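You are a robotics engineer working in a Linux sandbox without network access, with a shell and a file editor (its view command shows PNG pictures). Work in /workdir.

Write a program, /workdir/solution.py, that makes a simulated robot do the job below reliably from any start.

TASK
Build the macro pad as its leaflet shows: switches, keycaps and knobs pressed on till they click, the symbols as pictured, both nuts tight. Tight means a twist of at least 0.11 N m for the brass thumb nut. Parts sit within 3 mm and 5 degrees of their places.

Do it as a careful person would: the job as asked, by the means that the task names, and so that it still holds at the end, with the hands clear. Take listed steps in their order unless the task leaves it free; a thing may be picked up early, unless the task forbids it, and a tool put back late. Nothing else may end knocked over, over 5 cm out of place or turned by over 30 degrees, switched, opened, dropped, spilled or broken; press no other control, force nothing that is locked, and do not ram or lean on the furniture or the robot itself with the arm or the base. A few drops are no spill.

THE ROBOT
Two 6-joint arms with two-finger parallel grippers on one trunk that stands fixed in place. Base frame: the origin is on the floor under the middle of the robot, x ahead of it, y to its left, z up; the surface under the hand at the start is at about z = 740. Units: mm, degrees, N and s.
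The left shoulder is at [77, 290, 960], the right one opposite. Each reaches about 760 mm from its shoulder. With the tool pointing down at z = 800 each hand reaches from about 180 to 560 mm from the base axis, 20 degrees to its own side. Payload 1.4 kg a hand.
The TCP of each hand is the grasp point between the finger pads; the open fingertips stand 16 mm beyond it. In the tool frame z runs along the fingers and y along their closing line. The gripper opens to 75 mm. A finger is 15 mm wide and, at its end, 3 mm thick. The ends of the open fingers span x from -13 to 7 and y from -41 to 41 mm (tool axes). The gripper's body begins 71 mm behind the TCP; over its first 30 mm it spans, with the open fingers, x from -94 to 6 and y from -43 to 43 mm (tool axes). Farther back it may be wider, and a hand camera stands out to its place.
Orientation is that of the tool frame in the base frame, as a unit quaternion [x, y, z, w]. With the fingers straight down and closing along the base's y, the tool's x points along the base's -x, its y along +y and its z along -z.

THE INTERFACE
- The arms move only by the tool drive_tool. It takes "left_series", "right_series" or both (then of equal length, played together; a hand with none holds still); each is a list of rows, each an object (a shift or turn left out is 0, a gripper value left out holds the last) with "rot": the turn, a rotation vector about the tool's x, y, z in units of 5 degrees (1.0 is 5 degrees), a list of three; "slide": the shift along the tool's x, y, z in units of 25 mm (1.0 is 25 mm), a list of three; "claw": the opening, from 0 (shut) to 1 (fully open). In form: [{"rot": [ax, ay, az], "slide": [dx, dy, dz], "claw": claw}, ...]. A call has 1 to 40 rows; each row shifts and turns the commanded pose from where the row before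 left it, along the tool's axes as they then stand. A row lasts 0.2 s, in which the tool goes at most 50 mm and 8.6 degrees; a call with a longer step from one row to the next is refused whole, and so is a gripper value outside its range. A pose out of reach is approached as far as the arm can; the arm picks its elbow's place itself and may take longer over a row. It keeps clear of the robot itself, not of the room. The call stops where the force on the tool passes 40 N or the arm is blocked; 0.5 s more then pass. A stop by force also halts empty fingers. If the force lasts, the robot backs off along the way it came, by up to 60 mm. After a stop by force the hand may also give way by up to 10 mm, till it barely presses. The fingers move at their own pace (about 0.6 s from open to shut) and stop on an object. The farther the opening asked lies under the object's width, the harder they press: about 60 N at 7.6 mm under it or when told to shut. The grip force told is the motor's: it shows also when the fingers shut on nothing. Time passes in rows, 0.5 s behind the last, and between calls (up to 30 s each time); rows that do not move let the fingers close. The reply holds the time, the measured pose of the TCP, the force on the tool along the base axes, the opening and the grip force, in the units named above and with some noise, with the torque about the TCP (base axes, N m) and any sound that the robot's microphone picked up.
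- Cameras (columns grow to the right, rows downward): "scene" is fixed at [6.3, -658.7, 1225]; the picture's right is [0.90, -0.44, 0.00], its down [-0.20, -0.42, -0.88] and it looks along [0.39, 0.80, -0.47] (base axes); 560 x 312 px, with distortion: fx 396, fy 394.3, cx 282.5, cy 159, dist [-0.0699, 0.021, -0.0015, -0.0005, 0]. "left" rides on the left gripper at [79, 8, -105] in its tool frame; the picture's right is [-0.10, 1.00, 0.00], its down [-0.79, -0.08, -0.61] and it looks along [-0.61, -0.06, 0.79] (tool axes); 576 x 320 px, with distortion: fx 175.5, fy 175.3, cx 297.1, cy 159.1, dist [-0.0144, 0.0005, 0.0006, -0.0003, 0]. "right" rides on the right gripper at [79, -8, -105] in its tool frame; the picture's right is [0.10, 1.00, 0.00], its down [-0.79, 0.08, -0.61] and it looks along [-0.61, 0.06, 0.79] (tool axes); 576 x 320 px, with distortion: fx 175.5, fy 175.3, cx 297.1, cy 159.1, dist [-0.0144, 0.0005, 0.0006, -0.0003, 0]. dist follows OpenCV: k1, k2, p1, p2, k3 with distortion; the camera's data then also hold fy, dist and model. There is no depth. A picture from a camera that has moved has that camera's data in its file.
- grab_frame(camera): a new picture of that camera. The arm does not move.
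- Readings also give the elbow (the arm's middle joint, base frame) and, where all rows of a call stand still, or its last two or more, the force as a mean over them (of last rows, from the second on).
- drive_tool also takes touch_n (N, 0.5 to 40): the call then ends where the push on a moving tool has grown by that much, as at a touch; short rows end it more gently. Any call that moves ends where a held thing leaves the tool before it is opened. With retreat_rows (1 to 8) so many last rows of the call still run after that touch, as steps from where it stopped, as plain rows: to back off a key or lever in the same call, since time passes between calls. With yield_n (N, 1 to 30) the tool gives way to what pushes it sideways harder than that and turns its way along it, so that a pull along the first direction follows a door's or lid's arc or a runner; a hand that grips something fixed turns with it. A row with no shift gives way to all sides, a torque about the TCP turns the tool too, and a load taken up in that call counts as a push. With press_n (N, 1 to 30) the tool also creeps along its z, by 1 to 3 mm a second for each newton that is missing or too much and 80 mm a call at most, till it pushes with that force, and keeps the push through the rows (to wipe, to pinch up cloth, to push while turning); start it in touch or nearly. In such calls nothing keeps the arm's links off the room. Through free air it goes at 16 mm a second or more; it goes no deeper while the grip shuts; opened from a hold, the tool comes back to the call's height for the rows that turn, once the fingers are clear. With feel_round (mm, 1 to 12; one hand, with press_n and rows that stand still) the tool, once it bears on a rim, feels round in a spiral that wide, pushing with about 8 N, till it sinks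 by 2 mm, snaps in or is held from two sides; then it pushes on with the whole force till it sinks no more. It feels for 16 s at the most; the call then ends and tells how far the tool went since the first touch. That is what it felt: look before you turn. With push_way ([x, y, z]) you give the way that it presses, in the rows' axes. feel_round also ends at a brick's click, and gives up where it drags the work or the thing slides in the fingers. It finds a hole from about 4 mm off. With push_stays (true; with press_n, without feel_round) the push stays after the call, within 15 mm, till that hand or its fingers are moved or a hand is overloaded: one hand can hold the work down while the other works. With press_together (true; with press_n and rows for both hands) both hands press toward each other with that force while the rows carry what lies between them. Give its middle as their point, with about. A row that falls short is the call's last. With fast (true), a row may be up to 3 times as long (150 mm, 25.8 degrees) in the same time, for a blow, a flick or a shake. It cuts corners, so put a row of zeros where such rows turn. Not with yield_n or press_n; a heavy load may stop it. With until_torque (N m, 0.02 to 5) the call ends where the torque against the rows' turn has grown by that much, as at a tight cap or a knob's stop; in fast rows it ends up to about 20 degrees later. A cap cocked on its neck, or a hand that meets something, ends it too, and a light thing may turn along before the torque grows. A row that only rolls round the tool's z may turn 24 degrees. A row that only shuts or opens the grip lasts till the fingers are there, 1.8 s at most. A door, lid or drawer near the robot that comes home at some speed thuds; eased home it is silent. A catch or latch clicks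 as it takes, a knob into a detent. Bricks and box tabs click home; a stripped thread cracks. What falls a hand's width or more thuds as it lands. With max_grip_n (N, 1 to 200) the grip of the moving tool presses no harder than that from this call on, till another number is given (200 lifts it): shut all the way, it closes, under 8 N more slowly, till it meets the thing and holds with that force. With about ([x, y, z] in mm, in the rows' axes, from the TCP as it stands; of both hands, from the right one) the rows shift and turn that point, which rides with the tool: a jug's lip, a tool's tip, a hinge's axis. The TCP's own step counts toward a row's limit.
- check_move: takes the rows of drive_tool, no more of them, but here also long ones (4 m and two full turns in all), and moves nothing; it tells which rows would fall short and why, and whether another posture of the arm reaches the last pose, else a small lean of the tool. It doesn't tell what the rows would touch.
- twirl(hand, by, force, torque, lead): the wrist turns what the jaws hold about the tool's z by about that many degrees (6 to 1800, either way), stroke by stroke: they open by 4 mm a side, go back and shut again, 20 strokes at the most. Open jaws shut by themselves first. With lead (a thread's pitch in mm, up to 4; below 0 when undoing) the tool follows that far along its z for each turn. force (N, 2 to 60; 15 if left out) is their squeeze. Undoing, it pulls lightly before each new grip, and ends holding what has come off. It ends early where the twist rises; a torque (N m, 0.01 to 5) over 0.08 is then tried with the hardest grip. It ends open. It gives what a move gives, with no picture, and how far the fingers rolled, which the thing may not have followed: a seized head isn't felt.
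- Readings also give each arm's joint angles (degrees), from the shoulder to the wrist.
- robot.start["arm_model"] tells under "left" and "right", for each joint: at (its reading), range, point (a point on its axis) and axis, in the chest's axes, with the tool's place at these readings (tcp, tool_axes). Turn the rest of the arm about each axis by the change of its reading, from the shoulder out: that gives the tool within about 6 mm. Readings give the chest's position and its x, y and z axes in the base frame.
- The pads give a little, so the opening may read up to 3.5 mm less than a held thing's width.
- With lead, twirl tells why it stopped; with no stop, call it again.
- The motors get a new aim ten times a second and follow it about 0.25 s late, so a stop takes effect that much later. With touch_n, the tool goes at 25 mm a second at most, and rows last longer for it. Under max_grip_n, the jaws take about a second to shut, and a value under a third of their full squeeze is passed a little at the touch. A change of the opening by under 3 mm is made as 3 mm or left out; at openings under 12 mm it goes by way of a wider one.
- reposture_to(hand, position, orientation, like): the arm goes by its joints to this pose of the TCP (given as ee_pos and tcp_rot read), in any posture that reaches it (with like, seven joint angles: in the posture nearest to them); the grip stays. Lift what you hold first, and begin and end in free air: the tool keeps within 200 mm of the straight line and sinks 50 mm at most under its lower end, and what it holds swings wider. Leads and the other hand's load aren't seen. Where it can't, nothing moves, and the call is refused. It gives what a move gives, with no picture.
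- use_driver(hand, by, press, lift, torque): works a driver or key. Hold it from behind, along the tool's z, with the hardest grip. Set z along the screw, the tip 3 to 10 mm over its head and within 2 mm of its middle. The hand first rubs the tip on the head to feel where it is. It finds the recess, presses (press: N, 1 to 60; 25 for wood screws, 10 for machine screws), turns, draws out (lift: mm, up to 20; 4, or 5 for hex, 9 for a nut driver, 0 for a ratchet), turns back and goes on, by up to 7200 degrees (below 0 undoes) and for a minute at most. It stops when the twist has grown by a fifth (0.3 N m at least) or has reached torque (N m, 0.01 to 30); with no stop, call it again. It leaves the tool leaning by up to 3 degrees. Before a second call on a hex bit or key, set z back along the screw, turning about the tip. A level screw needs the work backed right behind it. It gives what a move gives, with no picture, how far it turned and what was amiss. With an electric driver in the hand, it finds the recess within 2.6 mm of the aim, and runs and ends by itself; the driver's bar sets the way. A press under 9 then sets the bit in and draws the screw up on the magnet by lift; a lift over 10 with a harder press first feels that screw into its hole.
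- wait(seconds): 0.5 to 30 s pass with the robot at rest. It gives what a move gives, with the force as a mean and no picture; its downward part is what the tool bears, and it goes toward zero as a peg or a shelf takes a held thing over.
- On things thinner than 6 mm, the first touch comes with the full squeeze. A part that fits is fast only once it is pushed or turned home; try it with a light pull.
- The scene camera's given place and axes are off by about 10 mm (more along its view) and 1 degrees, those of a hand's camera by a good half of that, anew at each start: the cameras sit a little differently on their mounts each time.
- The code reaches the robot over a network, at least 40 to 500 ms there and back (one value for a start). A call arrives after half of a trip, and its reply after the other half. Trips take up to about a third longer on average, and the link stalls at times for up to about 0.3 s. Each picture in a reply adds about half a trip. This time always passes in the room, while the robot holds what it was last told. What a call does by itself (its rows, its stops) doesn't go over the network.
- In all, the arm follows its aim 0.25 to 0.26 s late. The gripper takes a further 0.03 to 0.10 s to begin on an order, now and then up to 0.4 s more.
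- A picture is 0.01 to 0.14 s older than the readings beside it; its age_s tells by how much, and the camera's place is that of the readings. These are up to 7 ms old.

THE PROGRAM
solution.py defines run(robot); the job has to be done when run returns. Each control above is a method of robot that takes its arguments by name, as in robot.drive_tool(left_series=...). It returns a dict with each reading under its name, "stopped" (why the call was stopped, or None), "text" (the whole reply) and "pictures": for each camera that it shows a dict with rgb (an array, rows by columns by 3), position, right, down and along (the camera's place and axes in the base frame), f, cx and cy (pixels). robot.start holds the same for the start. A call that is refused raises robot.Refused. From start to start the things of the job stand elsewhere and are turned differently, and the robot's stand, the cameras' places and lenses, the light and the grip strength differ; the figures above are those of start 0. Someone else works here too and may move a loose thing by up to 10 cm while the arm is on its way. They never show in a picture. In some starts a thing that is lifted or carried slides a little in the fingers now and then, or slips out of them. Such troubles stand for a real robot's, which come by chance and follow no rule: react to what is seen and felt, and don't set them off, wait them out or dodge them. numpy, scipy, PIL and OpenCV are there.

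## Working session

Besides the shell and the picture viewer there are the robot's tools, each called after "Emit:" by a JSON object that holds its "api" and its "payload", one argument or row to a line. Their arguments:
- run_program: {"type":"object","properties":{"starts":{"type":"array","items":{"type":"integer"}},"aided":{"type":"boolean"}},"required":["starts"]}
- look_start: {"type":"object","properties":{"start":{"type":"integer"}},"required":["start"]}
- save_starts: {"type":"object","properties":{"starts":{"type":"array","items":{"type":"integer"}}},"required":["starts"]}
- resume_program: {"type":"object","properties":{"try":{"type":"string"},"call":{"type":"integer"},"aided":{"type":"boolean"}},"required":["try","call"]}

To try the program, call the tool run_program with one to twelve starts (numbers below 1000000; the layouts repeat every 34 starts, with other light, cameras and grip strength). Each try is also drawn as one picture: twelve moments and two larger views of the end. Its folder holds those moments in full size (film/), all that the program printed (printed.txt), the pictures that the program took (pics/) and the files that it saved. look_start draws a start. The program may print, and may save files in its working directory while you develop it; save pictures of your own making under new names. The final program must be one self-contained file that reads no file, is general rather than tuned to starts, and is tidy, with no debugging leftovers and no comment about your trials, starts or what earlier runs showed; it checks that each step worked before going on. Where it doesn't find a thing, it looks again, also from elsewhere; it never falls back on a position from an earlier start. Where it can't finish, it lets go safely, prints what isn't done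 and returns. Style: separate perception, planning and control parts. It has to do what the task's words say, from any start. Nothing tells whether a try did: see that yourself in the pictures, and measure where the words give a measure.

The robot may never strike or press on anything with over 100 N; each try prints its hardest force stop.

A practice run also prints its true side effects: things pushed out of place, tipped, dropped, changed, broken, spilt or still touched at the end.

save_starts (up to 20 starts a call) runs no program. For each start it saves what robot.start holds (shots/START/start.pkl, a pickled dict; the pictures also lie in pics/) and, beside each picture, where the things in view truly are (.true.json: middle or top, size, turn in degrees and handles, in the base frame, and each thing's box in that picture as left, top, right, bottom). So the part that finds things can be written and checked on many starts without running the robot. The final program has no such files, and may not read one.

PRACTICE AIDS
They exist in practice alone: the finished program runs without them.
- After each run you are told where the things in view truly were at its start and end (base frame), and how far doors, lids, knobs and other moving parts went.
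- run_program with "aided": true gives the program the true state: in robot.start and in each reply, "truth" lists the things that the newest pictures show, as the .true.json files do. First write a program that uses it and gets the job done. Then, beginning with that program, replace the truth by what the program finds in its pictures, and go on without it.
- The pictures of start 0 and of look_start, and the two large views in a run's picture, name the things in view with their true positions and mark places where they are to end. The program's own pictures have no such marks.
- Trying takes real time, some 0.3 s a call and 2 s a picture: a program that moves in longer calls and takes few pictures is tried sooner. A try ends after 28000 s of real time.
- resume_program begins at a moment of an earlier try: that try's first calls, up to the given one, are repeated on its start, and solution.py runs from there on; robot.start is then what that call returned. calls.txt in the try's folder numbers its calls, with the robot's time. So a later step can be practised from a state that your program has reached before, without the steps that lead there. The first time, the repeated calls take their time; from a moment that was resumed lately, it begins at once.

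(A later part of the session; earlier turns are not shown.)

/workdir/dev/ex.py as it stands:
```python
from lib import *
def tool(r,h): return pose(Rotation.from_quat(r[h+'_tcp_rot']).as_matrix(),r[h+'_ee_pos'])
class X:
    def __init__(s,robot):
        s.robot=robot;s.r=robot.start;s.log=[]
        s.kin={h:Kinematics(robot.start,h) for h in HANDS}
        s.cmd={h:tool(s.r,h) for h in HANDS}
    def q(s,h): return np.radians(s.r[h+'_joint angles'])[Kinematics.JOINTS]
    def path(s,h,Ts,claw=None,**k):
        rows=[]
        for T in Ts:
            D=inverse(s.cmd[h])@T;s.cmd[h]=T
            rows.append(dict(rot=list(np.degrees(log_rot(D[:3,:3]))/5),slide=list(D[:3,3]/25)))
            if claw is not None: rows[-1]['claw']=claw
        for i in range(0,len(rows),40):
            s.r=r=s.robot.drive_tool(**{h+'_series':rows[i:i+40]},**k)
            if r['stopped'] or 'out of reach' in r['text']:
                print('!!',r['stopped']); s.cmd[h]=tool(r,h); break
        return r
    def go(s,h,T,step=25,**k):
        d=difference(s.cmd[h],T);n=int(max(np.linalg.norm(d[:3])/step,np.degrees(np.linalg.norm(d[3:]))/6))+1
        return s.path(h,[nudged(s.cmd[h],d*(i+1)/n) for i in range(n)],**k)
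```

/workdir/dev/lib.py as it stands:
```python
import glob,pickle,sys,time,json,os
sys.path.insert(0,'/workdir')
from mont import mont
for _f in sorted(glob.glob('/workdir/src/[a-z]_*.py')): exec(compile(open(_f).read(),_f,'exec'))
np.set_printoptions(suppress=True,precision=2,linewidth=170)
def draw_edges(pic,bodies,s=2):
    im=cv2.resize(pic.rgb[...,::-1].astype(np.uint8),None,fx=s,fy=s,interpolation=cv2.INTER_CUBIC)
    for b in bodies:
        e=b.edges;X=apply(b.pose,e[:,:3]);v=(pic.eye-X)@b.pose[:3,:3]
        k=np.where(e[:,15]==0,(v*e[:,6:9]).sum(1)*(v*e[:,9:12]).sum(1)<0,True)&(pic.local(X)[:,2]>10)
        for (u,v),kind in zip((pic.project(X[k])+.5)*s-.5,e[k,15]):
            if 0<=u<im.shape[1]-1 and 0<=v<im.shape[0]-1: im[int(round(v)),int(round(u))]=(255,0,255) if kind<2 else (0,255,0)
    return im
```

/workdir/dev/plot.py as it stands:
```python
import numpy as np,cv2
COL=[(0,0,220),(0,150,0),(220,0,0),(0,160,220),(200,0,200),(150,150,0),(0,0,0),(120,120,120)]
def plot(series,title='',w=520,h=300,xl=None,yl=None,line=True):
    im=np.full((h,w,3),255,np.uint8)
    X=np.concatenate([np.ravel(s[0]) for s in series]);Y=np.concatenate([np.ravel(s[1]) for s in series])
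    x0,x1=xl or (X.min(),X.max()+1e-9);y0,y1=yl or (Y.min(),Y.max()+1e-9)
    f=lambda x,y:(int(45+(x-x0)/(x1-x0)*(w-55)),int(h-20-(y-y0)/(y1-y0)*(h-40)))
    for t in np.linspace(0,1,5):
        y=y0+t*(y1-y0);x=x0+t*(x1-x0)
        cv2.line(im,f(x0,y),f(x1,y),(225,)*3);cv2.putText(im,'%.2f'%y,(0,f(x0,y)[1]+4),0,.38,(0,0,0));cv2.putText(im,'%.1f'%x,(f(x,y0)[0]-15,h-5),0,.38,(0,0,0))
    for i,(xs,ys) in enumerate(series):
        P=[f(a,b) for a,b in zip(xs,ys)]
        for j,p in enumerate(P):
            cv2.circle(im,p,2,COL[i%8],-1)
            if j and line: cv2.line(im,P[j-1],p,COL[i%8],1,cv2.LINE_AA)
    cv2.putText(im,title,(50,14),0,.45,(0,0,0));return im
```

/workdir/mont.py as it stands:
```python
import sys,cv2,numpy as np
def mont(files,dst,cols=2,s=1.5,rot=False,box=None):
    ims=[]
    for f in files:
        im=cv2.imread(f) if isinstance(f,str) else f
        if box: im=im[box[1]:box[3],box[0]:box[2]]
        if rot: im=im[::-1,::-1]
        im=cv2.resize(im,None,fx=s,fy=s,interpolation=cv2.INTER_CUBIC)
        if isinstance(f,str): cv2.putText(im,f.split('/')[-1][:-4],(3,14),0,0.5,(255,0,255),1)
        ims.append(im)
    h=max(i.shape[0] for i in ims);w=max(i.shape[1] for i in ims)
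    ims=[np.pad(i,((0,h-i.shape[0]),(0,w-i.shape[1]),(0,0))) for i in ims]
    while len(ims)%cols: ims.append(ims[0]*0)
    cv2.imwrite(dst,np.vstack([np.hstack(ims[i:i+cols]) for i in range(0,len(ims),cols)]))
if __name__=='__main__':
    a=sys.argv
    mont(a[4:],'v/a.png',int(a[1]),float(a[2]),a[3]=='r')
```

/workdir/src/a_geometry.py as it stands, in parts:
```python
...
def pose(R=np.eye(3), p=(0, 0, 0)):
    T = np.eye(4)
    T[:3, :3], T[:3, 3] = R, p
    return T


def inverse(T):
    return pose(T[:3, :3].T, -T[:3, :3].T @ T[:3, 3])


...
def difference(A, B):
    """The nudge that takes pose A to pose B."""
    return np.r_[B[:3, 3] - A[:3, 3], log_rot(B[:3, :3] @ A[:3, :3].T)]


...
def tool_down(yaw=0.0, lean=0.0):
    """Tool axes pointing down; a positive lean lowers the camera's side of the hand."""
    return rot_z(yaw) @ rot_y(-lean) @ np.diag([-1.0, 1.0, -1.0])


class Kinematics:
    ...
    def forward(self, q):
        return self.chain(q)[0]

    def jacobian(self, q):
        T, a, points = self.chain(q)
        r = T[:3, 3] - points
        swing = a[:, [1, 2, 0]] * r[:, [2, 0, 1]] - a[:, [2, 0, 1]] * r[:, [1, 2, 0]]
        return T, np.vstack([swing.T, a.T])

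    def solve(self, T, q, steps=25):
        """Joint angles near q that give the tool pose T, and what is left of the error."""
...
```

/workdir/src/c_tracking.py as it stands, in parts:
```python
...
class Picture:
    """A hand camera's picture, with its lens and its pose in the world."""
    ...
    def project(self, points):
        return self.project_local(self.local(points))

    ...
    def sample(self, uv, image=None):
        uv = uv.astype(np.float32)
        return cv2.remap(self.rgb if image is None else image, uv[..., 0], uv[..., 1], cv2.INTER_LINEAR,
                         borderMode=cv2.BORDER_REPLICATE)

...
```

```bash
cd /workdir/dev && python3 - <<'EOF'
from lib import *
from plot import plot
o=pickle.load(open(sorted(glob.glob('../runs/*/o.pkl'))[-1],'rb'))
ims=[]
for k,v in o.items():
    v=np.array(v);t=np.arange(len(v))
    ims.append(plot([(t,v[:,j]) for j in range(3)]+([(t,v[:,8 if k=='z' else 7])] if k in 'zy' else []),k+' pos xyz (r,g,b)'))
print(np.array(o['rep']).round(1));print(np.array(o['z'])[:30].round(1))
mont(ims,'/workdir/v/a.png',3,1)
EOF
```

```text
[[  1.4  -0.7   1.2   0.2   0.1  -0.1   0.    0.    0.    6.6   3.2   0.3  80.3]
 [ -1.9  -0.9  -3.2  -0.1   0.8   0.1   0.    0.    0.   -0.8  -0.3   2.1  82.3]
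 [ -1.3  -0.5  -2.   -0.    0.6   0.1   0.    0.    0.    3.3   1.3   1.7  84.3]
 [ -2.7  -0.9  -4.7  -0.1   0.8   0.1   0.    0.    0.    4.2   1.8   1.1  86.2]
 [ -0.3   0.1   0.4   0.1   0.2   0.    0.    0.    0.    2.2   1.    0.6  88.2]
 [ -1.8  -0.9  -3.   -0.1   0.6   0.1   0.    0.    0.    3.4   2.    0.5  90.2]
 [ -2.   -0.4  -3.   -0.1   0.6   0.1   0.    0.    0.   -0.5   0.5  -0.1  92.2]
 [ -4.6  -0.9  -5.5  -0.2   1.1   0.2   0.    0.    0.    1.9   0.4   0.2  94.1]
 [ -4.1  -1.9  -6.   -0.2   1.1   0.1   0.    0.    0.    4.4   3.    0.2  96.1]
 [ -1.1  -0.4  -0.4   0.1   0.2   0.    0.    0.    0.    2.5   0.1   0.3  98.1]
 [ -2.2   0.   -1.5   0.1   0.4   0.1   0.    0.    0.    3.6   1.3   0.5 100.1]
 [ -2.   -0.4  -1.7   0.1   0.4   0.1   0.    0.    0.    5.7   3.4   1.6 102. ]
 [ -4.6  -1.2  -6.   -0.2   0.9   0.2   0.    0.    0.    4.5   2.4  -0.6 104. ]
 [ -3.4  -0.5  -2.6  -0.    0.6   0.1   0.    0.    0.    5.1   2.9   1.6 106. ]]
[[ -0.1   0.3   2.6   0.5   0.    0.    0.    0.    0.   -3.2  -2.4  -0.7  34.1]
 [  0.1  -0.1   2.3   0.5   0.    0.    0.    0.   -0.7  -8.6  -5.6  -0.2  34.9]
 [  0.1   0.5   2.5   0.5   0.    0.    0.    0.   -1.4  -1.2  -0.4   1.3  35.7]
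 [  0.5   0.6   2.3   0.3  -0.1   0.    0.    0.   -2.1   0.8   0.4   2.1  36.5]
 [ -0.7  -0.1  -0.3   0.3   0.1   0.    0.    0.   -2.8   1.8   1.6   1.   37.2]
 [ -0.9   0.   -0.5   0.3   0.1   0.    0.    0.   -3.5   1.2   0.9   0.   38. ]
 [ -0.9   0.   -0.5   0.3   0.1   0.    0.    0.   -4.2   0.2   0.    1.3  38.8]
 [  0.   -0.2  -1.1   0.3   0.    0.    0.    0.   -4.9   1.8   1.2   1.3  39.6]
 [ -0.1  -0.1  -1.3   0.3   0.    0.    0.    0.   -5.6   1.    0.8   1.2  40.3]
 [  0.2  -0.4  -2.4   0.4   0.   -0.1   0.    0.   -6.3  -5.1  -4.3   1.   41.1]
 [  0.1  -0.1  -2.3   0.5   0.    0.    0.    0.   -7.   -1.3  -1.    1.4  41.9]
 [  0.5  -0.3  -2.2   0.4  -0.1  -0.1   0.    0.   -7.7   3.6   2.6   2.1  42.6]
 [  2.   -0.6  -2.3   0.5  -0.3  -0.1   0.    0.   -8.4   4.9   3.5   1.7  43.4]
 [  1.6   0.3  -2.6   0.5  -0.3   0.    0.    0.   -9.1   0.5   0.4   1.4  44.2]
 [  1.3   0.3  -3.6   0.5  -0.2   0.    0.    0.   -9.8  -1.8  -0.9   0.8  45. ]
 [  1.7   0.8  -3.7   0.6  -0.3   0.    0.    0.  -10.5   0.    0.5   1.9  45.7]
 [  1.2   0.6  -5.8   0.5  -0.2  -0.1   0.    0.  -11.2   1.8   1.    1.   46.5]
 [  1.    0.5  -6.2   0.5  -0.2   0.    0.    0.  -11.9  -2.5  -1.    0.   47.3]
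 [  1.2   0.3  -7.6   0.5  -0.3  -0.1   0.    0.  -12.6   1.4   0.9   0.7  48.1]
 [  1.1   0.3  -7.7   0.5  -0.3  -0.1   0.    0.  -13.3   1.8  -0.1   1.3  48.8]
 [  1.5   0.6  -8.4   0.6  -0.4   0.    0.    0.  -14.    2.   -0.4   1.7  49.6]
 [  0.9   0.7  -9.6   0.5  -0.3  -0.1   0.    0.  -14.7   1.5   0.1   1.   50.4]
 [  0.8   0.4 -10.3   0.5  -0.3  -0.1   0.    0.  -15.4  -3.   -2.    0.4  51.2]
 [  0.9   0.4 -10.3   0.5  -0.3  -0.1   0.    0.  -16.1  -1.7  -0.6   1.5  51.9]
 [  1.6   0.6 -11.1   0.6  -0.4   0.    0.    0.  -16.8   0.7   1.1   1.7  52.7]
 [  1.1   1.1 -11.4   0.5  -0.3   0.    0.    0.  -17.5  -4.1  -1.9   0.8  53.5]
 [  1.4   0.4 -11.5   0.5  -0.3  -0.1   0.    0.  -18.2  -1.6  -0.7   1.   54.2]
 [  1.    0.3 -12.7   0.5  -0.2   0.    0.    0.  -18.9  -2.5  -2.1   0.4  55. ]
 [  1.    0.3 -12.7   0.5  -0.2   0.    0.    0.  -19.6  -2.7  -1.5   1.4  55.8]
 [  0.6   0.5 -14.8   0.5  -0.1   0.    0.    0.  -20.   -3.3  -2.2   0.   56.6]]
```

View /workdir/v/a.png

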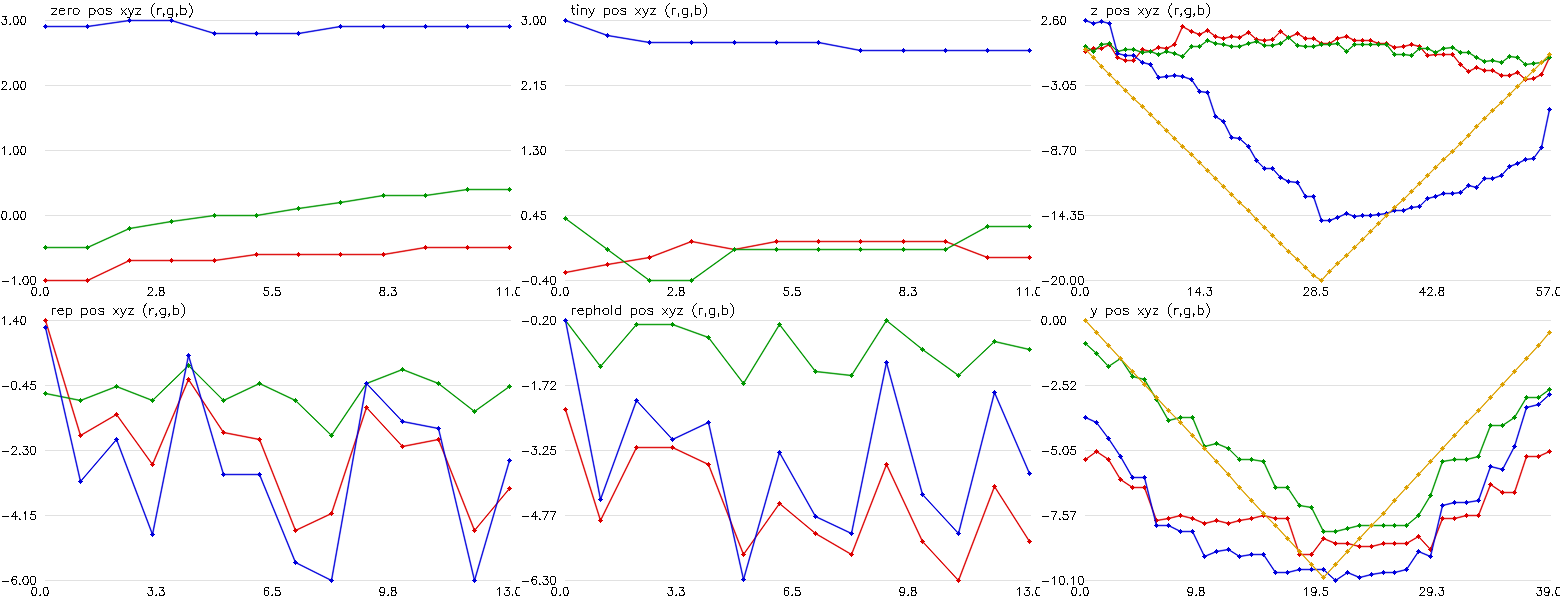

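```bash
cd /workdir && cat >> dev/ex.py <<'EOF'
    def qq(s,h):
        T=tool(s.r,h);q=s.q(h);F,J=s.kin[h].jacobian(q);d=difference(F,T)
        A=np.vstack([J[:3]/.08,J[3:]/np.radians(.05),np.eye(6)/np.radians(.04)]);b=np.r_[d[:3]/.08,d[3:]/np.radians(.05),np.zeros(6)]
        return q+np.linalg.lstsq(A,b,rcond=None)[0]
EOF
cat > solution.py <<'EOF'
import sys; sys.path.insert(0,'/workdir/dev')
from ex import *
def run(robot):
    x=X(robot);h='right';k=x.kin[h];rng=np.random.default_rng(1)
    x.go('left',pose(tool_down(),[280,380,950]))
    T0=pose(tool_down(0,10),[470,-60,850]);x.go(h,T0)
    q0=k.solve(T0,x.q(h))[0];out=[];c=q0.copy()
    db=np.radians([.4,1.1,1.1,.6,.5,.5])
    for i in range(360):
        q=x.qq(h);mode=i//120
        act=np.ones(6) if mode==0 else np.eye(6)[i%5] if mode==1 else np.eye(6)[i%5]
        sg=np.where(rng.random(6)<.5+np.clip(np.degrees(q0-q)*.15,-.4,.4),1,-1)
        lead=act*sg*db*rng.uniform(0,2.2,6)
        if mode==0: lead[1:4]*=.8
        c1=q+lead
        try: x.path(h,[k.forward(c1)]+([k.forward(q)] if mode==2 else []))
        except robot.Refused: x.cmd[h]=k.forward(c);continue
        out.append(np.r_[mode,np.degrees(np.r_[c-q,lead,x.qq(h)-q]),x.r[h+'_contact_force']]);c=q if mode==2 else c1
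    pickle.dump(np.array(out),open('o.pkl','wb'))
EOF
```

```text
(no output)
```

Emit:
{"api": "run_program", "payload": {
  "starts": [0],
  "aided": true
}}

```text
start 0: the program ran to its end; ended at 312 s after 362 calls; force stops 0; side effects: pad board is still touched; picture: runs/012_start0/film.png
truly, at the start (base frame, mm): wooden top frame middle [365.0, 30.0, 765.0], turned -90.0 degrees; key switch middle [409.0, 356.0, 748.0], turned 29.0 degrees; key switch middle [577.0, -19.0, 748.0], turned -131.0 degrees; key switch middle [542.0, 119.0, 760.0], turned -9.0 degrees; key switch middle [537.0, 192.0, 760.0], turned -103.0 degrees; key switch middle [522.0, 368.0, 748.0], turned 133.0 degrees; brass thumb nut middle [575.0, 39.0, 747.0], turned 72.0 degrees; brass thumb nut middle [441.0, 193.0, 759.0], turned 86.0 degrees; white keycap middle [528.0, -151.0, 758.0], turned 97.0 degrees; green keycap middle [287.0, 131.0, 746.0], turned -126.0 degrees; red keycap middle [413.0, -262.0, 758.0], turned -76.0 degrees; blue keycap middle [319.0, -263.0, 758.0], turned 172.0 degrees; yellow keycap middle [415.0, -212.0, 758.0], turned 95.0 degrees; encoder knob middle [292.0, -8.0, 748.0], turned 4.0 degrees; encoder knob middle [474.0, -260.0, 760.0], turned -106.0 degrees; macro pad board middle [425.0, 30.0, 751.0], turned -90.0 degrees
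truly, at the end (base frame, mm): wooden top frame middle [365.0, 30.0, 765.0], turned -90.0 degrees; key switch middle [409.0, 356.0, 748.0], turned 29.0 degrees; key switch middle [577.0, -19.0, 748.0], turned -131.0 degrees; key switch middle [542.0, 119.0, 760.0], turned -9.0 degrees; key switch middle [537.0, 192.0, 760.0], turned -103.0 degrees; key switch middle [522.0, 368.0, 748.0], turned 133.0 degrees; brass thumb nut middle [575.0, 39.0, 747.0], turned 72.0 degrees; brass thumb nut middle [441.0, 193.0, 759.0], turned 86.0 degrees; white keycap middle [528.0, -151.0, 758.0], turned 97.0 degrees; green keycap middle [287.0, 131.0, 746.0], turned -126.0 degrees; red keycap middle [413.0, -262.0, 758.0], turned -76.0 degrees; blue keycap middle [319.0, -263.0, 758.0], turned 172.0 degrees; yellow keycap middle [415.0, -212.0, 758.0], turned 95.0 degrees; encoder knob middle [292.0, -8.0, 748.0], turned 4.0 degrees; encoder knob middle [474.0, -260.0, 760.0], turned -106.0 degrees; macro pad board middle [425.0, 30.0, 751.0], turned -90.0 degrees
```

```bash
cd /workdir/dev && python3 - <<'EOF'
from lib import *
from plot import plot
o=pickle.load(open(sorted(glob.glob('../runs/*/o.pkl'))[-1],'rb'))
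mont([plot([(o[o[:,0]==m,7+j],o[o[:,0]==m,13+j]) for m in range(3)],f'joint {j} move vs lead (all, single, pulse)',line=False,h=420) for j in range(6)],'/workdir/v/a.png',3,1)
EOF
```

```text
(no output)
```

View /workdir/v/a.png

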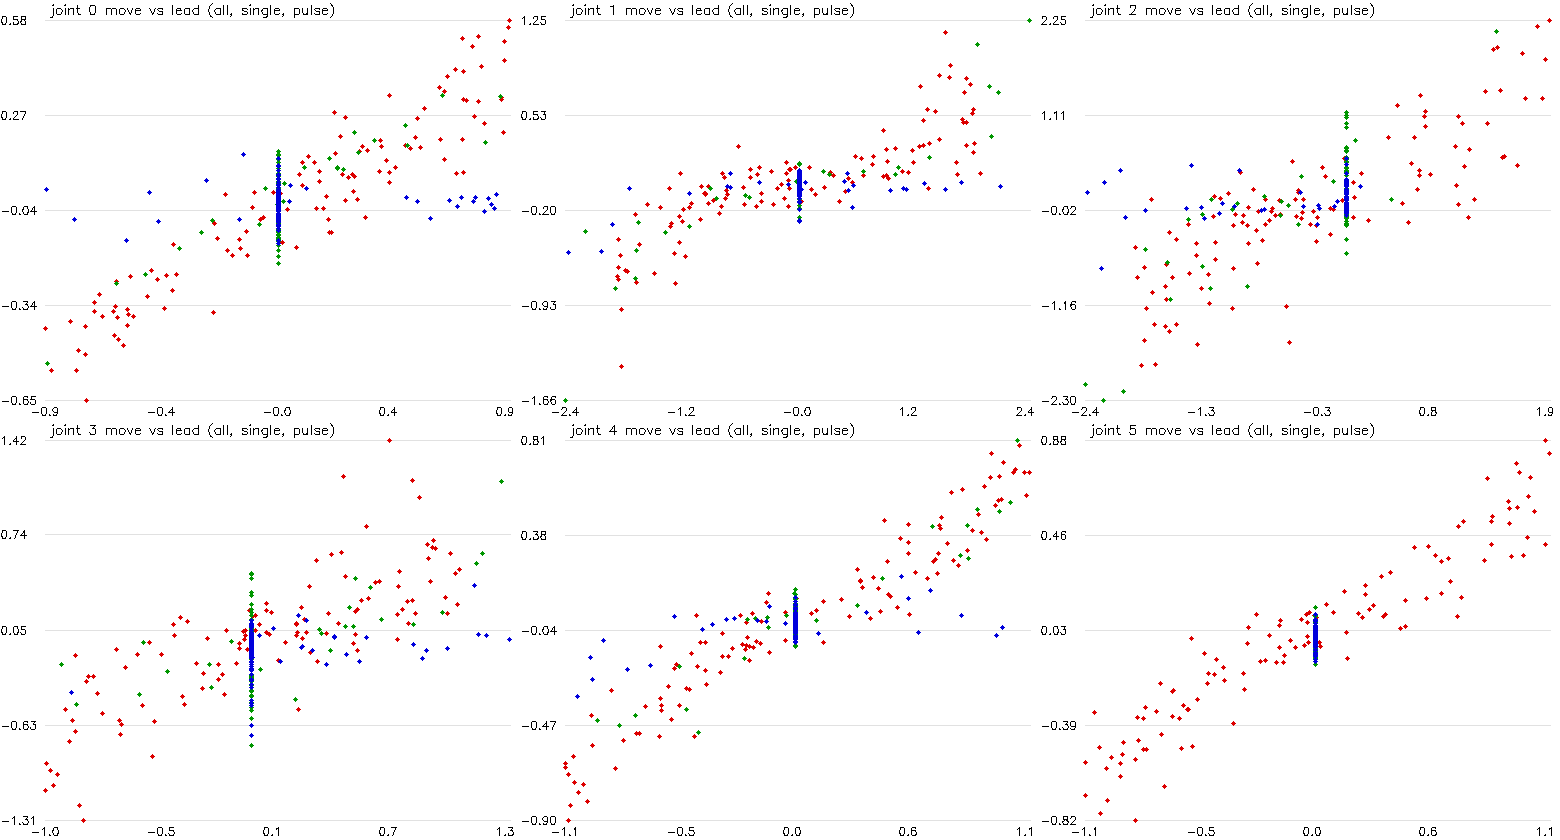

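```bash
cd /workdir && ls runs | tail -3
```

```text
010_start0
011_start0
012_start0
```

```bash
cd /workdir/dev && python3 - <<'EOF'
from lib import *
o=pickle.load(open('../runs/012_start0/o.pkl','rb'))
for r in o[120:165]: print(r[1:6],r[7:12],r[13:18],r[19:])
m=o[:170]
for j in range(6):
    A=np.c_[np.ones(len(m)),m[:,7:13],m[:,1:7]];c,*_=np.linalg.lstsq(A,m[:,13+j],rcond=None);print(j,c,(A@c-m[:,13+j]).std())
R=np.array([m[:,13+j]-A@np.linalg.lstsq(A,m[:,13+j],rcond=None)[0] for j in range(6)]);print(np.corrcoef(R))
EOF
```

```text
[-0.26 -0.3   0.    0.02  0.35] [ 0.22 -0.   -0.    0.    0.  ] [ 0.1  -0.05 -0.02 -0.07 -0.1 ] [1.9 0.6 0. ]
[0.12 0.05 0.02 0.07 0.1 ] [-0.    0.24 -0.    0.   -0.  ] [-0.02  0.1   0.03 -0.08  0.  ] [ 1.5 -0.2  1.2]
[ 0.02  0.14 -0.03  0.08 -0.  ] [ 0.   -0.   -1.25  0.    0.  ] [-0.08 -0.17 -0.96  0.02 -0.04] [-7.4 -4.1 -1.4]
[ 0.08  0.17 -0.29 -0.02  0.04] [-0.    0.   -0.    1.27  0.  ] [ 0.02  0.01 -0.08  1.12  0.04] [-3.5 -1.9 -0.9]
[-0.02 -0.01  0.08  0.15 -0.04] [-0.   -0.   -0.   -0.   -0.13] [-0.01 -0.04 -0.07 -0.05 -0.04] [ 1.1 -0.1 -0.9]
[ 0.01  0.04  0.07  0.05 -0.09] [-0.05 -0.   -0.   -0.   -0.  ] [ 0.03  0.02 -0.02  0.06  0.05] [-2.1 -1.3 -0.5]
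[-0.08 -0.02  0.02 -0.06 -0.05] [ 0.  -2.2  0.  -0.   0. ] [-0.07 -0.36 -0.18  0.18  0.04] [ 8.3  4.8 -1.9]
[ 0.07 -1.84  0.18 -0.18 -0.04] [-0.   -0.   -1.05 -0.    0.  ] [ 0.07 -0.26 -0.02 -0.27  0.02] [-4.2 -3.  -0.6]
[-0.07  0.26 -1.03  0.27 -0.02] [ 0.   -0.   -0.    0.82  0.  ] [-0.08  0.05  0.45  0.1  -0.07] [ 6.8  4.4 -0.3]
[ 0.08 -0.05 -0.45  0.73  0.07] [ 0.   0.   0.  -0.   0.4] [ 0.04  0.07  0.55 -0.31  0.19] [3.9 2.7 0.8]
[-0.04 -0.07 -0.55  0.31  0.22] [-0.25  0.   -0.   -0.   -0.  ] [-0.07  0.03  0.02  0.02 -0.06] [2.  1.4 0.5]
[-0.18 -0.03 -0.02 -0.02  0.06] [-0.   -1.89  0.   -0.    0.  ] [ 0.08 -0.81  0.39 -0.03  0.05] [ 0.2 -0.1 -0.4]
[-0.08 -1.08 -0.39  0.03 -0.05] [-0.   -0.   -1.62 -0.    0.  ] [-0.06 -0.07 -1.1  -0.12  0.04] [-9.3 -4.7 -1.3]
[ 0.06  0.07 -0.52  0.12 -0.04] [ 0.    0.   -0.    1.15  0.  ] [ 0.14  0.03  0.28  0.54 -0.05] [5.7 3.5 1.2]
[-0.14 -0.03 -0.28  0.61  0.05] [ 0.    0.   -0.    0.   -0.19] [ 0.08  0.03  0.02 -0.01  0.01] [2.4 0.6 0.7]
[-0.08 -0.03 -0.02  0.01 -0.2 ] [ 0.78  0.    0.   -0.   -0.  ] [ 0.18  0.03  0.21 -0.01 -0.1 ] [-2.1 -1.8 -0.1]
[ 0.6  -0.03 -0.21  0.01  0.1 ] [-0.   -0.55 -0.   -0.    0.  ] [-0.13 -0.09  0.05 -0.03 -0.05] [ 3.8  1.4 -0.1]
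[ 0.13 -0.46 -0.05  0.03  0.05] [-0.    0.   -0.53 -0.   -0.  ] [-0.09  0.02  0.03 -0.03  0.05] [ 0.1 -0.4 -1.1]
[ 0.09 -0.02 -0.56  0.03 -0.05] [-0.  -0.   0.  -0.1 -0. ] [-0.06  0.04 -0.   -0.03 -0.01] [ 0.6  0.8 -0.1]
[ 0.06 -0.04  0.   -0.07  0.01] [-0.    0.   -0.   -0.   -0.23] [ 0.11  0.04 -0.06  0.02  0.  ] [1.7 2.5 1.2]
[-0.11 -0.04  0.06 -0.02 -0.23] [ 0.48 -0.   -0.    0.   -0.  ] [ 0.24 -0.04  0.05 -0.03  0.02] [-0.4 -1.2  0.3]
[ 0.24  0.04 -0.05  0.03 -0.02] [-0.    1.02 -0.    0.    0.  ] [-0.05  0.12  0.45 -0.28  0.05] [-2.8 -1.4  0.4]
[ 0.05  0.9  -0.45  0.28 -0.05] [ 0.    0.   -0.44  0.   -0.  ] [-0.21 -0.09 -0.19  0.32 -0.03] [-8.4 -5.1  0.1]
[ 0.21  0.09 -0.24 -0.32  0.03] [ 0.   -0.    0.   -0.21 -0.  ] [-0.03 -0.    0.02 -0.2  -0.01] [5.  2.8 0.9]
[ 0.03  0.   -0.02 -0.01  0.01] [-0.    0.   -0.   -0.   -0.46] [ 0.01 -0.    0.35 -0.12 -0.51] [ 4.9  3.8 -0.1]
[-0.01  0.   -0.35  0.12  0.05] [-0.29 -0.   -0.   -0.   -0.  ] [-0.11  0.08  0.29 -0.12  0.12] [1.1 0.3 0.1]
[-0.18 -0.08 -0.29  0.12 -0.12] [ 0.    2.05 -0.   -0.   -0.  ] [ 0.06  0.7   0.39 -0.5  -0.04] [3.1 0.6 1.5]
[-0.06  1.35 -0.39  0.5   0.04] [ 0.   -0.   -1.64  0.    0.  ] [-0.04 -0.17 -0.65 -0.06  0.04] [ 0.6  0.7 -0.7]
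[ 0.04  0.17 -0.99  0.06 -0.04] [ 0.   -0.   -0.    0.52 -0.  ] [-0.    0.15  0.17  0.08 -0.03] [1.3 0.9 0.1]
[ 0.   -0.15 -0.17  0.44  0.03] [ 0.   -0.   -0.   -0.    1.01] [ 0.12 -0.04  0.09 -0.14  0.53] [7.3 3.5 0.5]
[-0.12  0.04 -0.09  0.14  0.48] [-0.37  0.   -0.    0.   -0.  ] [-0.16  0.03  0.21 -0.09 -0.11] [-3.  -0.8 -0.8]
[-0.22 -0.03 -0.21  0.09  0.11] [-0.    1.82 -0.    0.    0.  ] [ 0.04  1.07  0.09 -0.08  0.02] [-3.2 -2.   0.1]
[-0.04  0.75 -0.09  0.08 -0.02] [-0.   -0.   -0.61  0.   -0.  ] [-0.01 -0.05 -0.09  0.08 -0.1 ] [-6.5 -2.2 -0.7]
[ 0.01  0.05 -0.52 -0.08  0.1 ] [-0.   -0.   -0.   -0.89  0.  ] [ 0.07  0.02 -0.   -0.48  0.07] [-2.5 -0.9  0.5]
[-0.07 -0.02  0.   -0.4  -0.07] [-0.   -0.   -0.    0.   -0.93] [ 0.14  0.02 -0.07  0.04 -0.45] [1.  0.1 0.5]
[-0.14 -0.02  0.07 -0.04 -0.48] [-0.07  0.   -0.    0.   -0.  ] [-0.08  0.01  0.06 -0.06  0.06] [1.9 1.2 0.8]
[ 0.01 -0.01 -0.06  0.06 -0.06] [ 0.   0.3 -0.   0.  -0. ] [ 0.13  0.07  1.11 -0.38 -0.02] [-4.9 -4.  -0.9]
[-0.13  0.23 -1.11  0.38  0.02] [ 0.   -0.   -1.32 -0.   -0.  ] [ 0.08 -0.06 -0.7   0.1   0.03] [-6.6 -4.3 -0.8]
[-0.08  0.06 -0.62 -0.1  -0.03] [ 0.  -0.  -0.   0.5  0. ] [-0.14  0.03  0.21  0.22 -0.07] [ 2.1  0.6 -0.3]
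[ 0.14 -0.03 -0.21  0.28  0.07] [-0.   -0.   -0.    0.    0.96] [-0.13  0.01  0.12 -0.09  0.49] [-0.7  0.2 -1.1]
[ 0.13 -0.01 -0.12  0.09  0.47] [ 0.24  0.   -0.    0.    0.  ] [ 0.09 -0.03 -0.07 -0.03 -0.04] [ 5.   2.4 -0.2]
[0.15 0.03 0.07 0.03 0.04] [ 0.   -1.65 -0.    0.   -0.  ] [-0.06 -0.3  -0.16  0.16  0.02] [ 7.5  3.6 -0.5]
[ 0.06 -1.36  0.16 -0.16 -0.02] [-0.    0.   -1.33 -0.    0.  ] [-0.07  0.03 -0.08 -0.12 -0.  ] [-7.6 -4.9 -1.5]
[ 0.07 -0.03 -1.25  0.12  0.  ] [ 0.    0.    0.   -0.43 -0.  ] [ 0.14  0.01 -0.13 -0.25 -0.02] [ 3.3  2.6 -0.2]
[-0.14 -0.01  0.13 -0.18  0.02] [-0.   -0.   -0.   -0.   -0.13] [-0.    0.03 -0.02  0.08  0.01] [0.4 0.3 0.2]
0 [-0.02  0.52 -0.    0.01 -0.02 -0.01 -0.   -0.17 -0.02  0.01 -0.01  0.01 -0.02] 0.08393778410880304
1 [ 0.05  0.06  0.29  0.03 -0.04 -0.    0.03 -0.02  0.06  0.09  0.02  0.05 -0.08] 0.1774856644876767
2 [ 0.11 -0.03  0.05  0.7   0.13  0.05 -0.06  0.56 -0.06 -0.14  0.2  -0.08  0.12] 0.383253998600553
3 [ 0.02 -0.02 -0.09  0.01  0.61 -0.03  0.02 -0.18  0.09  0.14 -0.03  0.01  0.  ] 0.2127378406840465
4 [-0.   -0.02 -0.01 -0.01 -0.03  0.58  0.02 -0.    0.02  0.02  0.01 -0.14 -0.05] 0.09715943842744246
5 [ 0.02 -0.   -0.    0.01 -0.04  0.01  0.55 -0.07  0.   -0.   -0.05  0.03 -0.1 ] 0.09922352877336255
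[[ 1.    0.06  0.1  -0.05  0.26  0.27]
 [ 0.06  1.   -0.35  0.35 -0.02  0.06]
 [ 0.1  -0.35  1.   -0.71  0.04 -0.07]
 [-0.05  0.35 -0.71  1.    0.04  0.1 ]
 [ 0.26 -0.02  0.04  0.04  1.    0.2 ]
 [ 0.27  0.06 -0.07  0.1   0.2   1.  ]]
```

```bash
cd /workdir/dev && cat > f1.py <<'EOF'
from ex import *
L=pickle.load(open('/workdir/runs/006_start0/log.pkl','rb'));st=L[0][2]
M=inverse(tool(st,'left'))@Picture(st['pictures']['left']).reported;print(M)
P=[]
for i,(n,k,r) in enumerate(L):
    if 'left_opening' in r: op=r['left_opening']
    if i>=100 and 'left' in r['pictures']: p=Picture(r['pictures']['left']);p.pose=M;P.append((op,p))
print([o for o,p in P])
th=np.radians(np.arange(28,72,.1));tf=np.arange(-1.2,1.2,.002)
TH,TF=np.meshgrid(th,tf,indexing='ij');D=np.stack([-np.sin(TH),TF,np.cos(TH)],-1)*100+M[:3,3]
ims=[p.sample(p.project(D)) for o,p in P]
pickle.dump((M,[o for o,p in P],th,tf,ims),open('f1.pkl','wb'))
mont([(np.clip(im/160,0,1)**.7*255).astype(np.uint8)[:,150:1000,::-1] for im in ims],'/workdir/v/a.png',2,.95)
EOF
python3 f1.py
```

```text
[[  -0.1    -0.79   -0.61   78.67]
 [   1.     -0.08   -0.06    8.35]
 [   0.     -0.61    0.79 -104.27]
 [   0.      0.      0.      1.  ]]
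[]Traceback (most recent call last):
  File "/workdir/dev/f1.py", line 13, in <module>
    mont([(np.clip(im/160,0,1)**.7*255).astype(np.uint8)[:,150:1000,::-1] for im in ims],'/workdir/v/a.png',2,.95)
    ~~~~^^^^^^^^^^^^^^^^^^^^^^^^^^^^^^^^^^^^^^^^^^^^^^^^^^^^^^^^^^^^^^^^^^^^^^^^^^^^^^^^^^^^^^^^^^^^^^^^^^^^^^^^^^
  File "/workdir/mont.py", line 11, in mont
    h=max(i.shape[0] for i in ims);w=max(i.shape[1] for i in ims)
ValueError: max() iterable argument is empty
```

```bash
cd /workdir/dev && sed -i "s/if i>=100 and 'left'/if 'left'/; s/^print(\[o for o,p in P\])/P=P[-6:];print([o for o,p in P])/" f1.py && python3 f1.py
```

```text
[[  -0.1    -0.79   -0.61   78.67]
 [   1.     -0.08   -0.06    8.35]
 [   0.     -0.61    0.79 -104.27]
 [   0.      0.      0.      1.  ]]
[75.0, 45.0, 30.1, 19.0, 8.0, 0.0]
```

View /workdir/v/a.png

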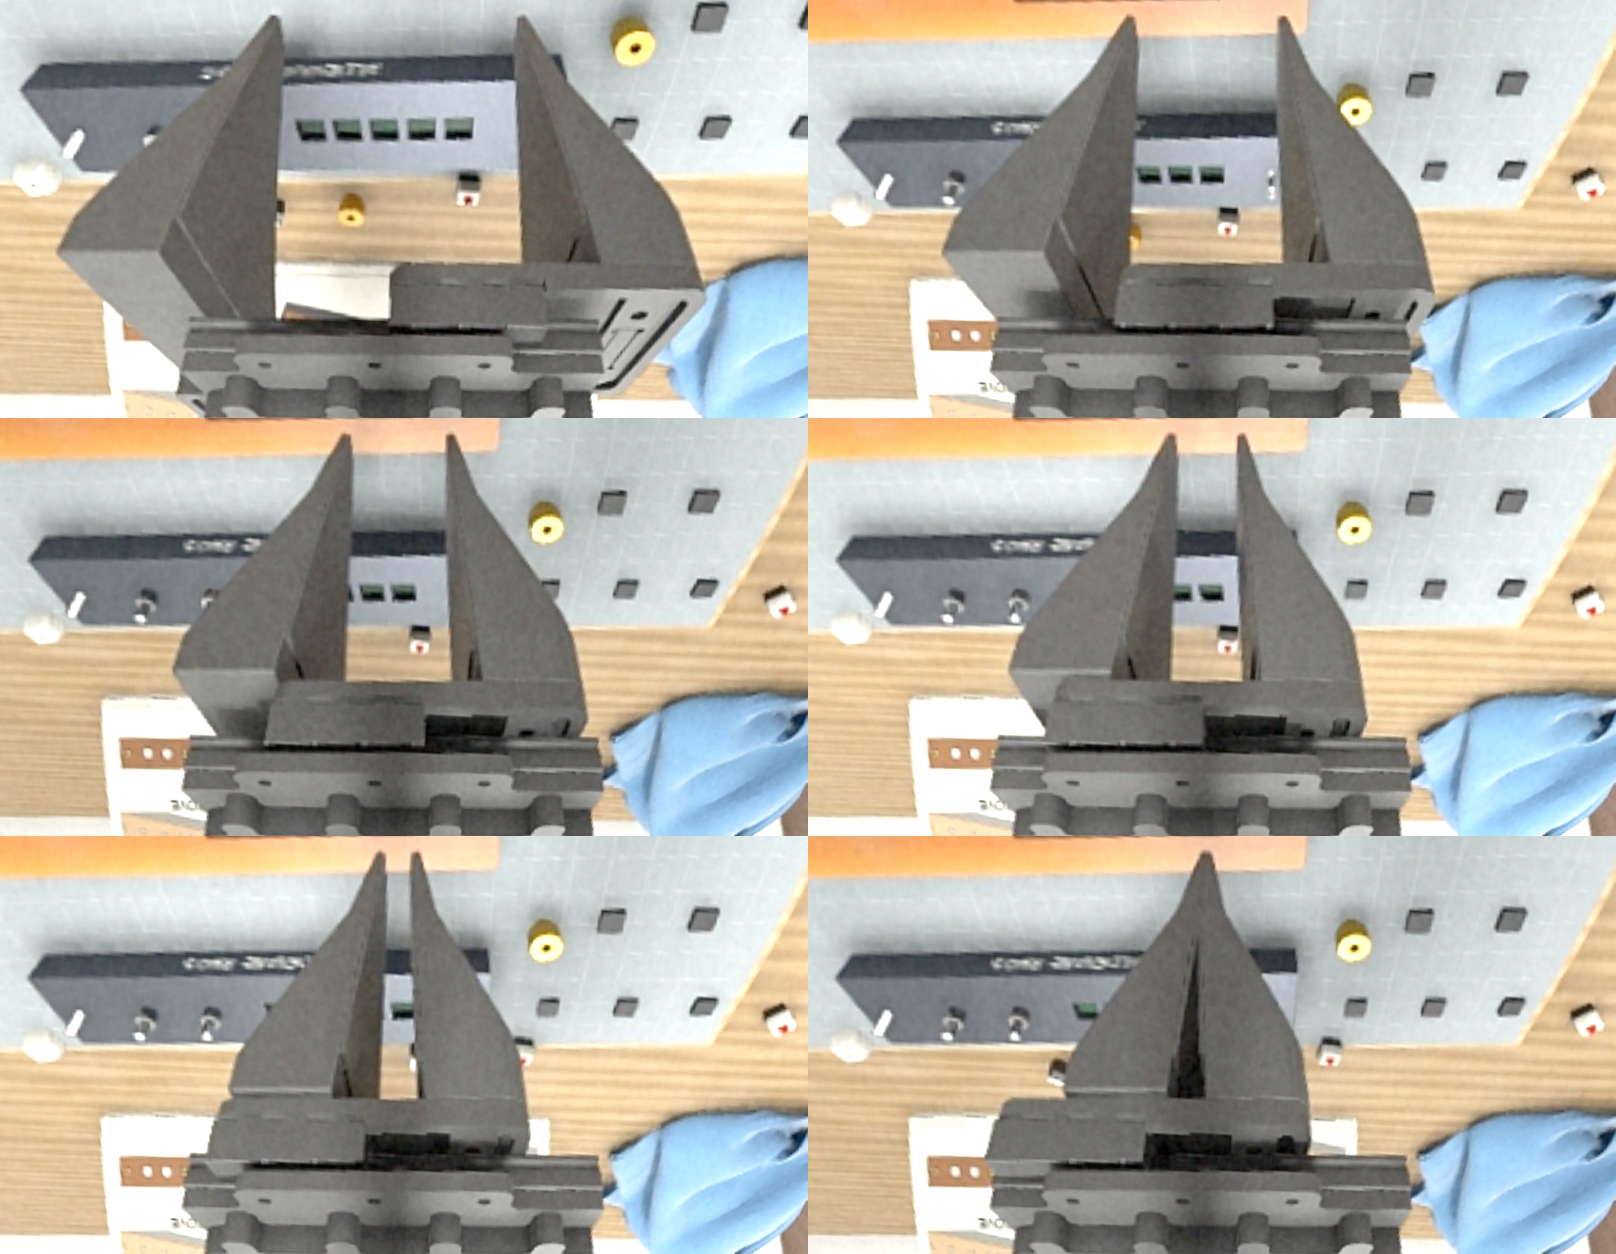

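```bash
cd /workdir/dev && cat > f2.py <<'EOF'
from ex import *
M,ops,th,tf,ims=pickle.load(open('f1.pkl','rb'));ops=np.array(ops)
def cross(g,i0,d):
    # from inside pixel i0 go in direction d until bright
    fg=np.median(g[i0-2:i0+3]);i=i0
    while g[i]<fg+28 and 10<i<len(g)-12: i+=d
    bg=g[i+6*d]
    if bg<fg+45: return np.nan
    i-=4*d
    while g[i+d]<(fg+bg)/2: i+=d
    return np.interp(i+d*((fg+bg)/2-g[i])/(g[i+d]-g[i]),np.arange(len(tf)),tf)
G=[cv2.GaussianBlur(im.max(2),(0,0),1) for im in ims]
# tip
for g,op in zip(G,ops):
    out=[]
    for s in(-1,1):
        c=int(np.interp((s*(op/2+1)-M[1,3])/140,tf,np.arange(len(tf))));w=g[:60,c-14:c+15]
        prof=w.min(1);half=(prof[3:8].mean()+prof[35:45].mean())/2;r=np.argmax(prof<half)
        out+=[np.degrees(th[r]),tf[c-14+np.argmin(cv2.GaussianBlur(w,(0,0),2)[r+4])]]
    print(op,np.round(out,4).tolist())
for r in list(range(22,60,6))+list(range(60,260,14)):
    rows={'in':[],'out':[]}
    for g,op in zip(G,ops):
        for s in(-1,1):
            rho=np.interp(r,[17,80,260],[140,120,65]);y=np.interp(r,[17,80,260],[1,3,8])
            c=int(np.interp((s*(op/2+y)-M[1,3])/rho,tf,np.arange(len(tf))))
            c=c-5+np.argmin(g[r,c-5:c+6])
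            rows['out'].append((s,op,cross(g[r],c,s)))
            if op>18: rows['in'].append((s,op,cross(g[r],c,-s)))
    line='%.1f'%np.degrees(th[r])
    for k,v in rows.items():
        v=np.array(v);v=v[np.isfinite(v[:,2])];w=np.ones(len(v))
        if len(v)<4: line+=' -';continue
        A=np.c_[v[:,0]*v[:,1]/2,v[:,0],np.ones(len(v))]
        for _ in range(8):
            c=np.linalg.lstsq(A*w[:,None],v[:,2]*w,rcond=None)[0];e=A@c-v[:,2];w=1/(1+(e/.003)**2)
        rho=1/c[0];line+=f'  | {k} rho {rho:.1f} y {c[1]*rho:.2f} cam {-c[2]*rho:.2f} x {M[0,3]-rho*np.sin(th[r]):.1f} z {M[2,3]+rho*np.cos(th[r]):.1f} e {np.median(abs(e))*rho:.2f} n{len(v)}'
    print(line)
EOF
python3 f2.py
```

```text
75.0 [29.6, -0.326, 29.6, 0.198]
45.0 [29.7, -0.224, 29.7, 0.1]
30.1 [29.7, -0.174, 29.7, 0.048]
19.0 [29.7, -0.136, 29.7, 0.012]
8.0 [29.7, -0.1, 29.7, -0.024]
0.0 [29.6, -0.064, 29.6, -0.064]
30.2  | in rho 151.4 y 0.15 cam 9.38 x 2.5 z 26.6 e 0.04 n8  | out rho 147.1 y 3.29 cam 9.34 x 4.7 z 22.9 e 0.09 n12
30.8  | in rho 151.7 y 0.04 cam 9.27 x 1.0 z 26.0 e 0.03 n8  | out rho 144.6 y 3.79 cam 9.31 x 4.6 z 19.9 e 0.07 n12
31.4  | in rho 153.5 y 0.11 cam 9.32 x -1.3 z 26.7 e 0.07 n7  | out rho 142.0 y 4.22 cam 9.35 x 4.7 z 17.0 e 0.05 n12
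32.0  | in rho 152.4 y -0.05 cam 9.08 x -2.1 z 25.0 e 0.12 n6  | out rho 140.2 y 4.90 cam 9.42 x 4.4 z 14.6 e 0.05 n11
32.6  | in rho 152.9 y -0.17 cam 9.03 x -3.7 z 24.6 e 0.07 n6  | out rho 138.6 y 5.51 cam 9.48 x 4.0 z 12.5 e 0.02 n11
33.2  | in rho 154.9 y 0.06 cam 9.13 x -6.2 z 25.4 e 0.10 n6  | out rho 136.0 y 5.90 cam 9.41 x 4.2 z 9.5 e 0.06 n10
33.8  | in rho 156.6 y 0.24 cam 9.25 x -8.5 z 25.9 e 0.11 n7  | out rho 126.7 y 5.11 cam 9.00 x 8.2 z 1.0 e 0.24 n11
34.0  | in rho 156.1 y 0.18 cam 9.26 x -8.6 z 25.1 e 0.10 n7  | out rho 125.9 y 5.19 cam 8.98 x 8.3 z 0.1 e 0.26 n11
35.4  | in rho 153.2 y -0.11 cam 9.15 x -10.1 z 20.6 e 0.03 n6  | out rho 102.5 y 3.94 cam 8.65 x 19.3 z -20.7 e 1.79 n12
36.8 -  | out rho 95.1 y 4.73 cam 8.56 x 21.7 z -28.1 e 2.21 n12
38.2  | in rho 46.9 y -25.20 cam 3.66 x 49.6 z -67.4 e 0.00 n5  | out rho 119.8 y 10.89 cam 9.39 x 4.6 z -10.1 e 0.02 n7
39.6  | in rho 26.3 y -25.94 cam 6.69 x 61.9 z -84.0 e 0.00 n5  | out rho 116.8 y 22.21 cam 18.68 x 4.2 z -14.3 e 0.95 n6
41.0  | in rho 57.5 y -26.09 cam 0.71 x 41.0 z -60.9 e 4.15 n6  | out rho 55.3 y 1.03 cam 6.13 x 42.4 z -62.5 e 2.69 n7
42.4  | in rho 29654.1 y -15377.44 cam 9452.39 x -19917.2 z 21794.0 e 3.55 n7  | out rho -15937.6 y -8810.80 cam -4543.59 x 10825.4 z -11873.5 e -4.13 n10
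43.8  | in rho 150.5 y 0.20 cam 9.28 x -25.5 z 4.3 e 0.04 n7  | out rho 107.5 y 25.27 cam 16.85 x 4.3 z -26.7 e 0.07 n10
45.2  | in rho 151.4 y 0.46 cam 9.36 x -28.7 z 2.4 e 0.03 n6  | out rho 105.3 y 36.17 cam 26.12 x 4.0 z -30.1 e 0.56 n10
46.6  | in rho 150.4 y 0.64 cam 9.40 x -30.6 z -0.9 e 0.02 n4  | out rho 89.6 y 26.03 cam 16.49 x 13.5 z -42.7 e 1.54 n10
48.0  | in rho 150.6 y 0.75 cam 9.37 x -33.3 z -3.5 e 0.05 n7  | out rho 100.8 y 22.59 cam 9.71 x 3.8 z -36.8 e 0.03 n7
49.4  | in rho 150.7 y 0.27 cam 8.69 x -35.7 z -6.2 e 0.05 n6  | out rho 99.6 y 27.66 cam 13.62 x 3.1 z -39.5 e 1.97 n12
50.8  | in rho 151.1 y 1.14 cam 9.21 x -38.4 z -8.8 e 0.05 n8  | out rho 97.6 y 24.85 cam 10.23 x 3.1 z -42.6 e 0.13 n12
52.2  | in rho 150.4 y 1.20 cam 9.29 x -40.1 z -12.1 e 0.06 n8  | out rho 96.0 y 25.02 cam 10.26 x 2.8 z -45.4 e 0.14 n12
53.6  | in rho 152.3 y 1.60 cam 9.40 x -43.9 z -13.9 e 0.05 n7  | out rho 94.9 y 25.26 cam 10.27 x 2.3 z -48.0 e 0.06 n11
```

```bash
cd /workdir/dev && cat > f3.py <<'EOF'
exec(open('f2.py').read().split('# tip')[0])
cx,cy,cz=M[0,3]+2.5,9.3,M[2,3]-10.1
for r in list(range(18,60,4))+list(range(60,260,10)):
    rho=(cx-7)/np.sin(th[r]);z=cz+rho*np.cos(th[r]);T=[];I=[]
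    t0=np.interp(-z,[-16,0,20,47,58],[2.8,5.9,11,22.6,25.3])
    for g,op in zip(G,ops):
        for s in(-1,1):
            c=int(np.interp((s*(op/2+t0*.55)-cy)/rho,tf,np.arange(len(tf))))
            T.append((cross(g[r],c,s)*rho+cy)*s-op/2)
            if op>18: I.append((s,op,cross(g[r],c,-s)))
    v=np.array(I);v=v[np.isfinite(v[:,2])]
    rr=np.median(((v[:,0]*v[:,1]/2-cy)/v[:,2])[np.abs(v[:,2])>.08]) if len(v) else np.nan
    print('%.1f z %.1f t %.2f +- %.2f   inner x %.1f z %.1f'%(np.degrees(th[r]),z,np.nanmedian(T),np.nanmedian(abs(np.array(T)-np.nanmedian(T))),cx-rr*np.sin(th[r]),cz+rr*np.cos(th[r])))
EOF
python3 f3.py 2>/dev/null
```

```text
29.8 z 15.1 t 3.03 +- 0.13   inner x 7.2 z 14.9
30.2 z 13.1 t 3.35 +- 0.09   inner x 5.6 z 15.5
30.6 z 11.0 t 3.66 +- 0.08   inner x 4.3 z 15.6
31.0 z 9.1 t 3.99 +- 0.07   inner x 2.9 z 15.9
31.4 z 7.1 t 4.26 +- 0.12   inner x 1.6 z 15.9
31.8 z 5.3 t 4.61 +- 0.05   inner x 0.5 z 15.8
32.2 z 3.4 t 5.08 +- 0.11   inner x -1.4 z 16.8
32.6 z 1.6 t 5.36 +- 0.14   inner x -2.6 z 16.7
33.0 z -0.2 t 5.68 +- 0.09   inner x -3.6 z 16.2
33.4 z -1.9 t 5.97 +- 0.14   inner x -4.3 z 15.3
33.8 z -3.6 t 6.25 +- 0.15   inner x -4.8 z 14.1
34.0 z -4.4 t 6.37 +- 0.15   inner x -5.5 z 14.2
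35.0 z -8.4 t 7.04 +- 0.14   inner x -7.6 z 12.5
36.0 z -12.3 t 7.81 +- 0.26   inner x 54.2 z -77.3
37.0 z -15.9 t 9.29 +- 0.19   inner x -10.9 z 7.8
38.0 z -19.4 t 10.81 +- 0.10   inner x 93.3 z -129.9
39.0 z -22.8 t 12.25 +- 0.30   inner x 98.2 z -135.4
40.0 z -26.0 t 13.23 +- 0.25   inner x 171.2 z -221.7
41.0 z -29.0 t 15.22 +- 0.65   inner x 129.8 z -170.3
42.0 z -32.0 t 28.82 +- 13.15   inner x 91.8 z -126.2
43.0 z -34.8 t 16.80 +- 0.18   inner x -21.1 z -4.7
44.0 z -37.6 t 17.94 +- 0.10   inner x -22.1 z -7.5
45.0 z -40.2 t 21.24 +- 2.84   inner x -23.6 z -9.6
46.0 z -42.7 t 21.44 +- 2.04   inner x -25.6 z -11.2
47.0 z -45.2 t 21.12 +- 0.28   inner x -27.1 z -13.4
48.0 z -47.6 t 21.86 +- 0.15   inner x -28.6 z -15.5
49.0 z -49.9 t 23.75 +- 1.84   inner x -28.1 z -19.3
50.0 z -52.1 t 23.65 +- 0.70   inner x -29.7 z -21.3
51.0 z -54.3 t 23.85 +- 0.89   inner x -31.2 z -23.4
52.0 z -56.4 t 24.40 +- 0.73   inner x -32.0 z -25.9
53.0 z -58.5 t 24.26 +- 0.77   inner x -32.5 z -28.7
```

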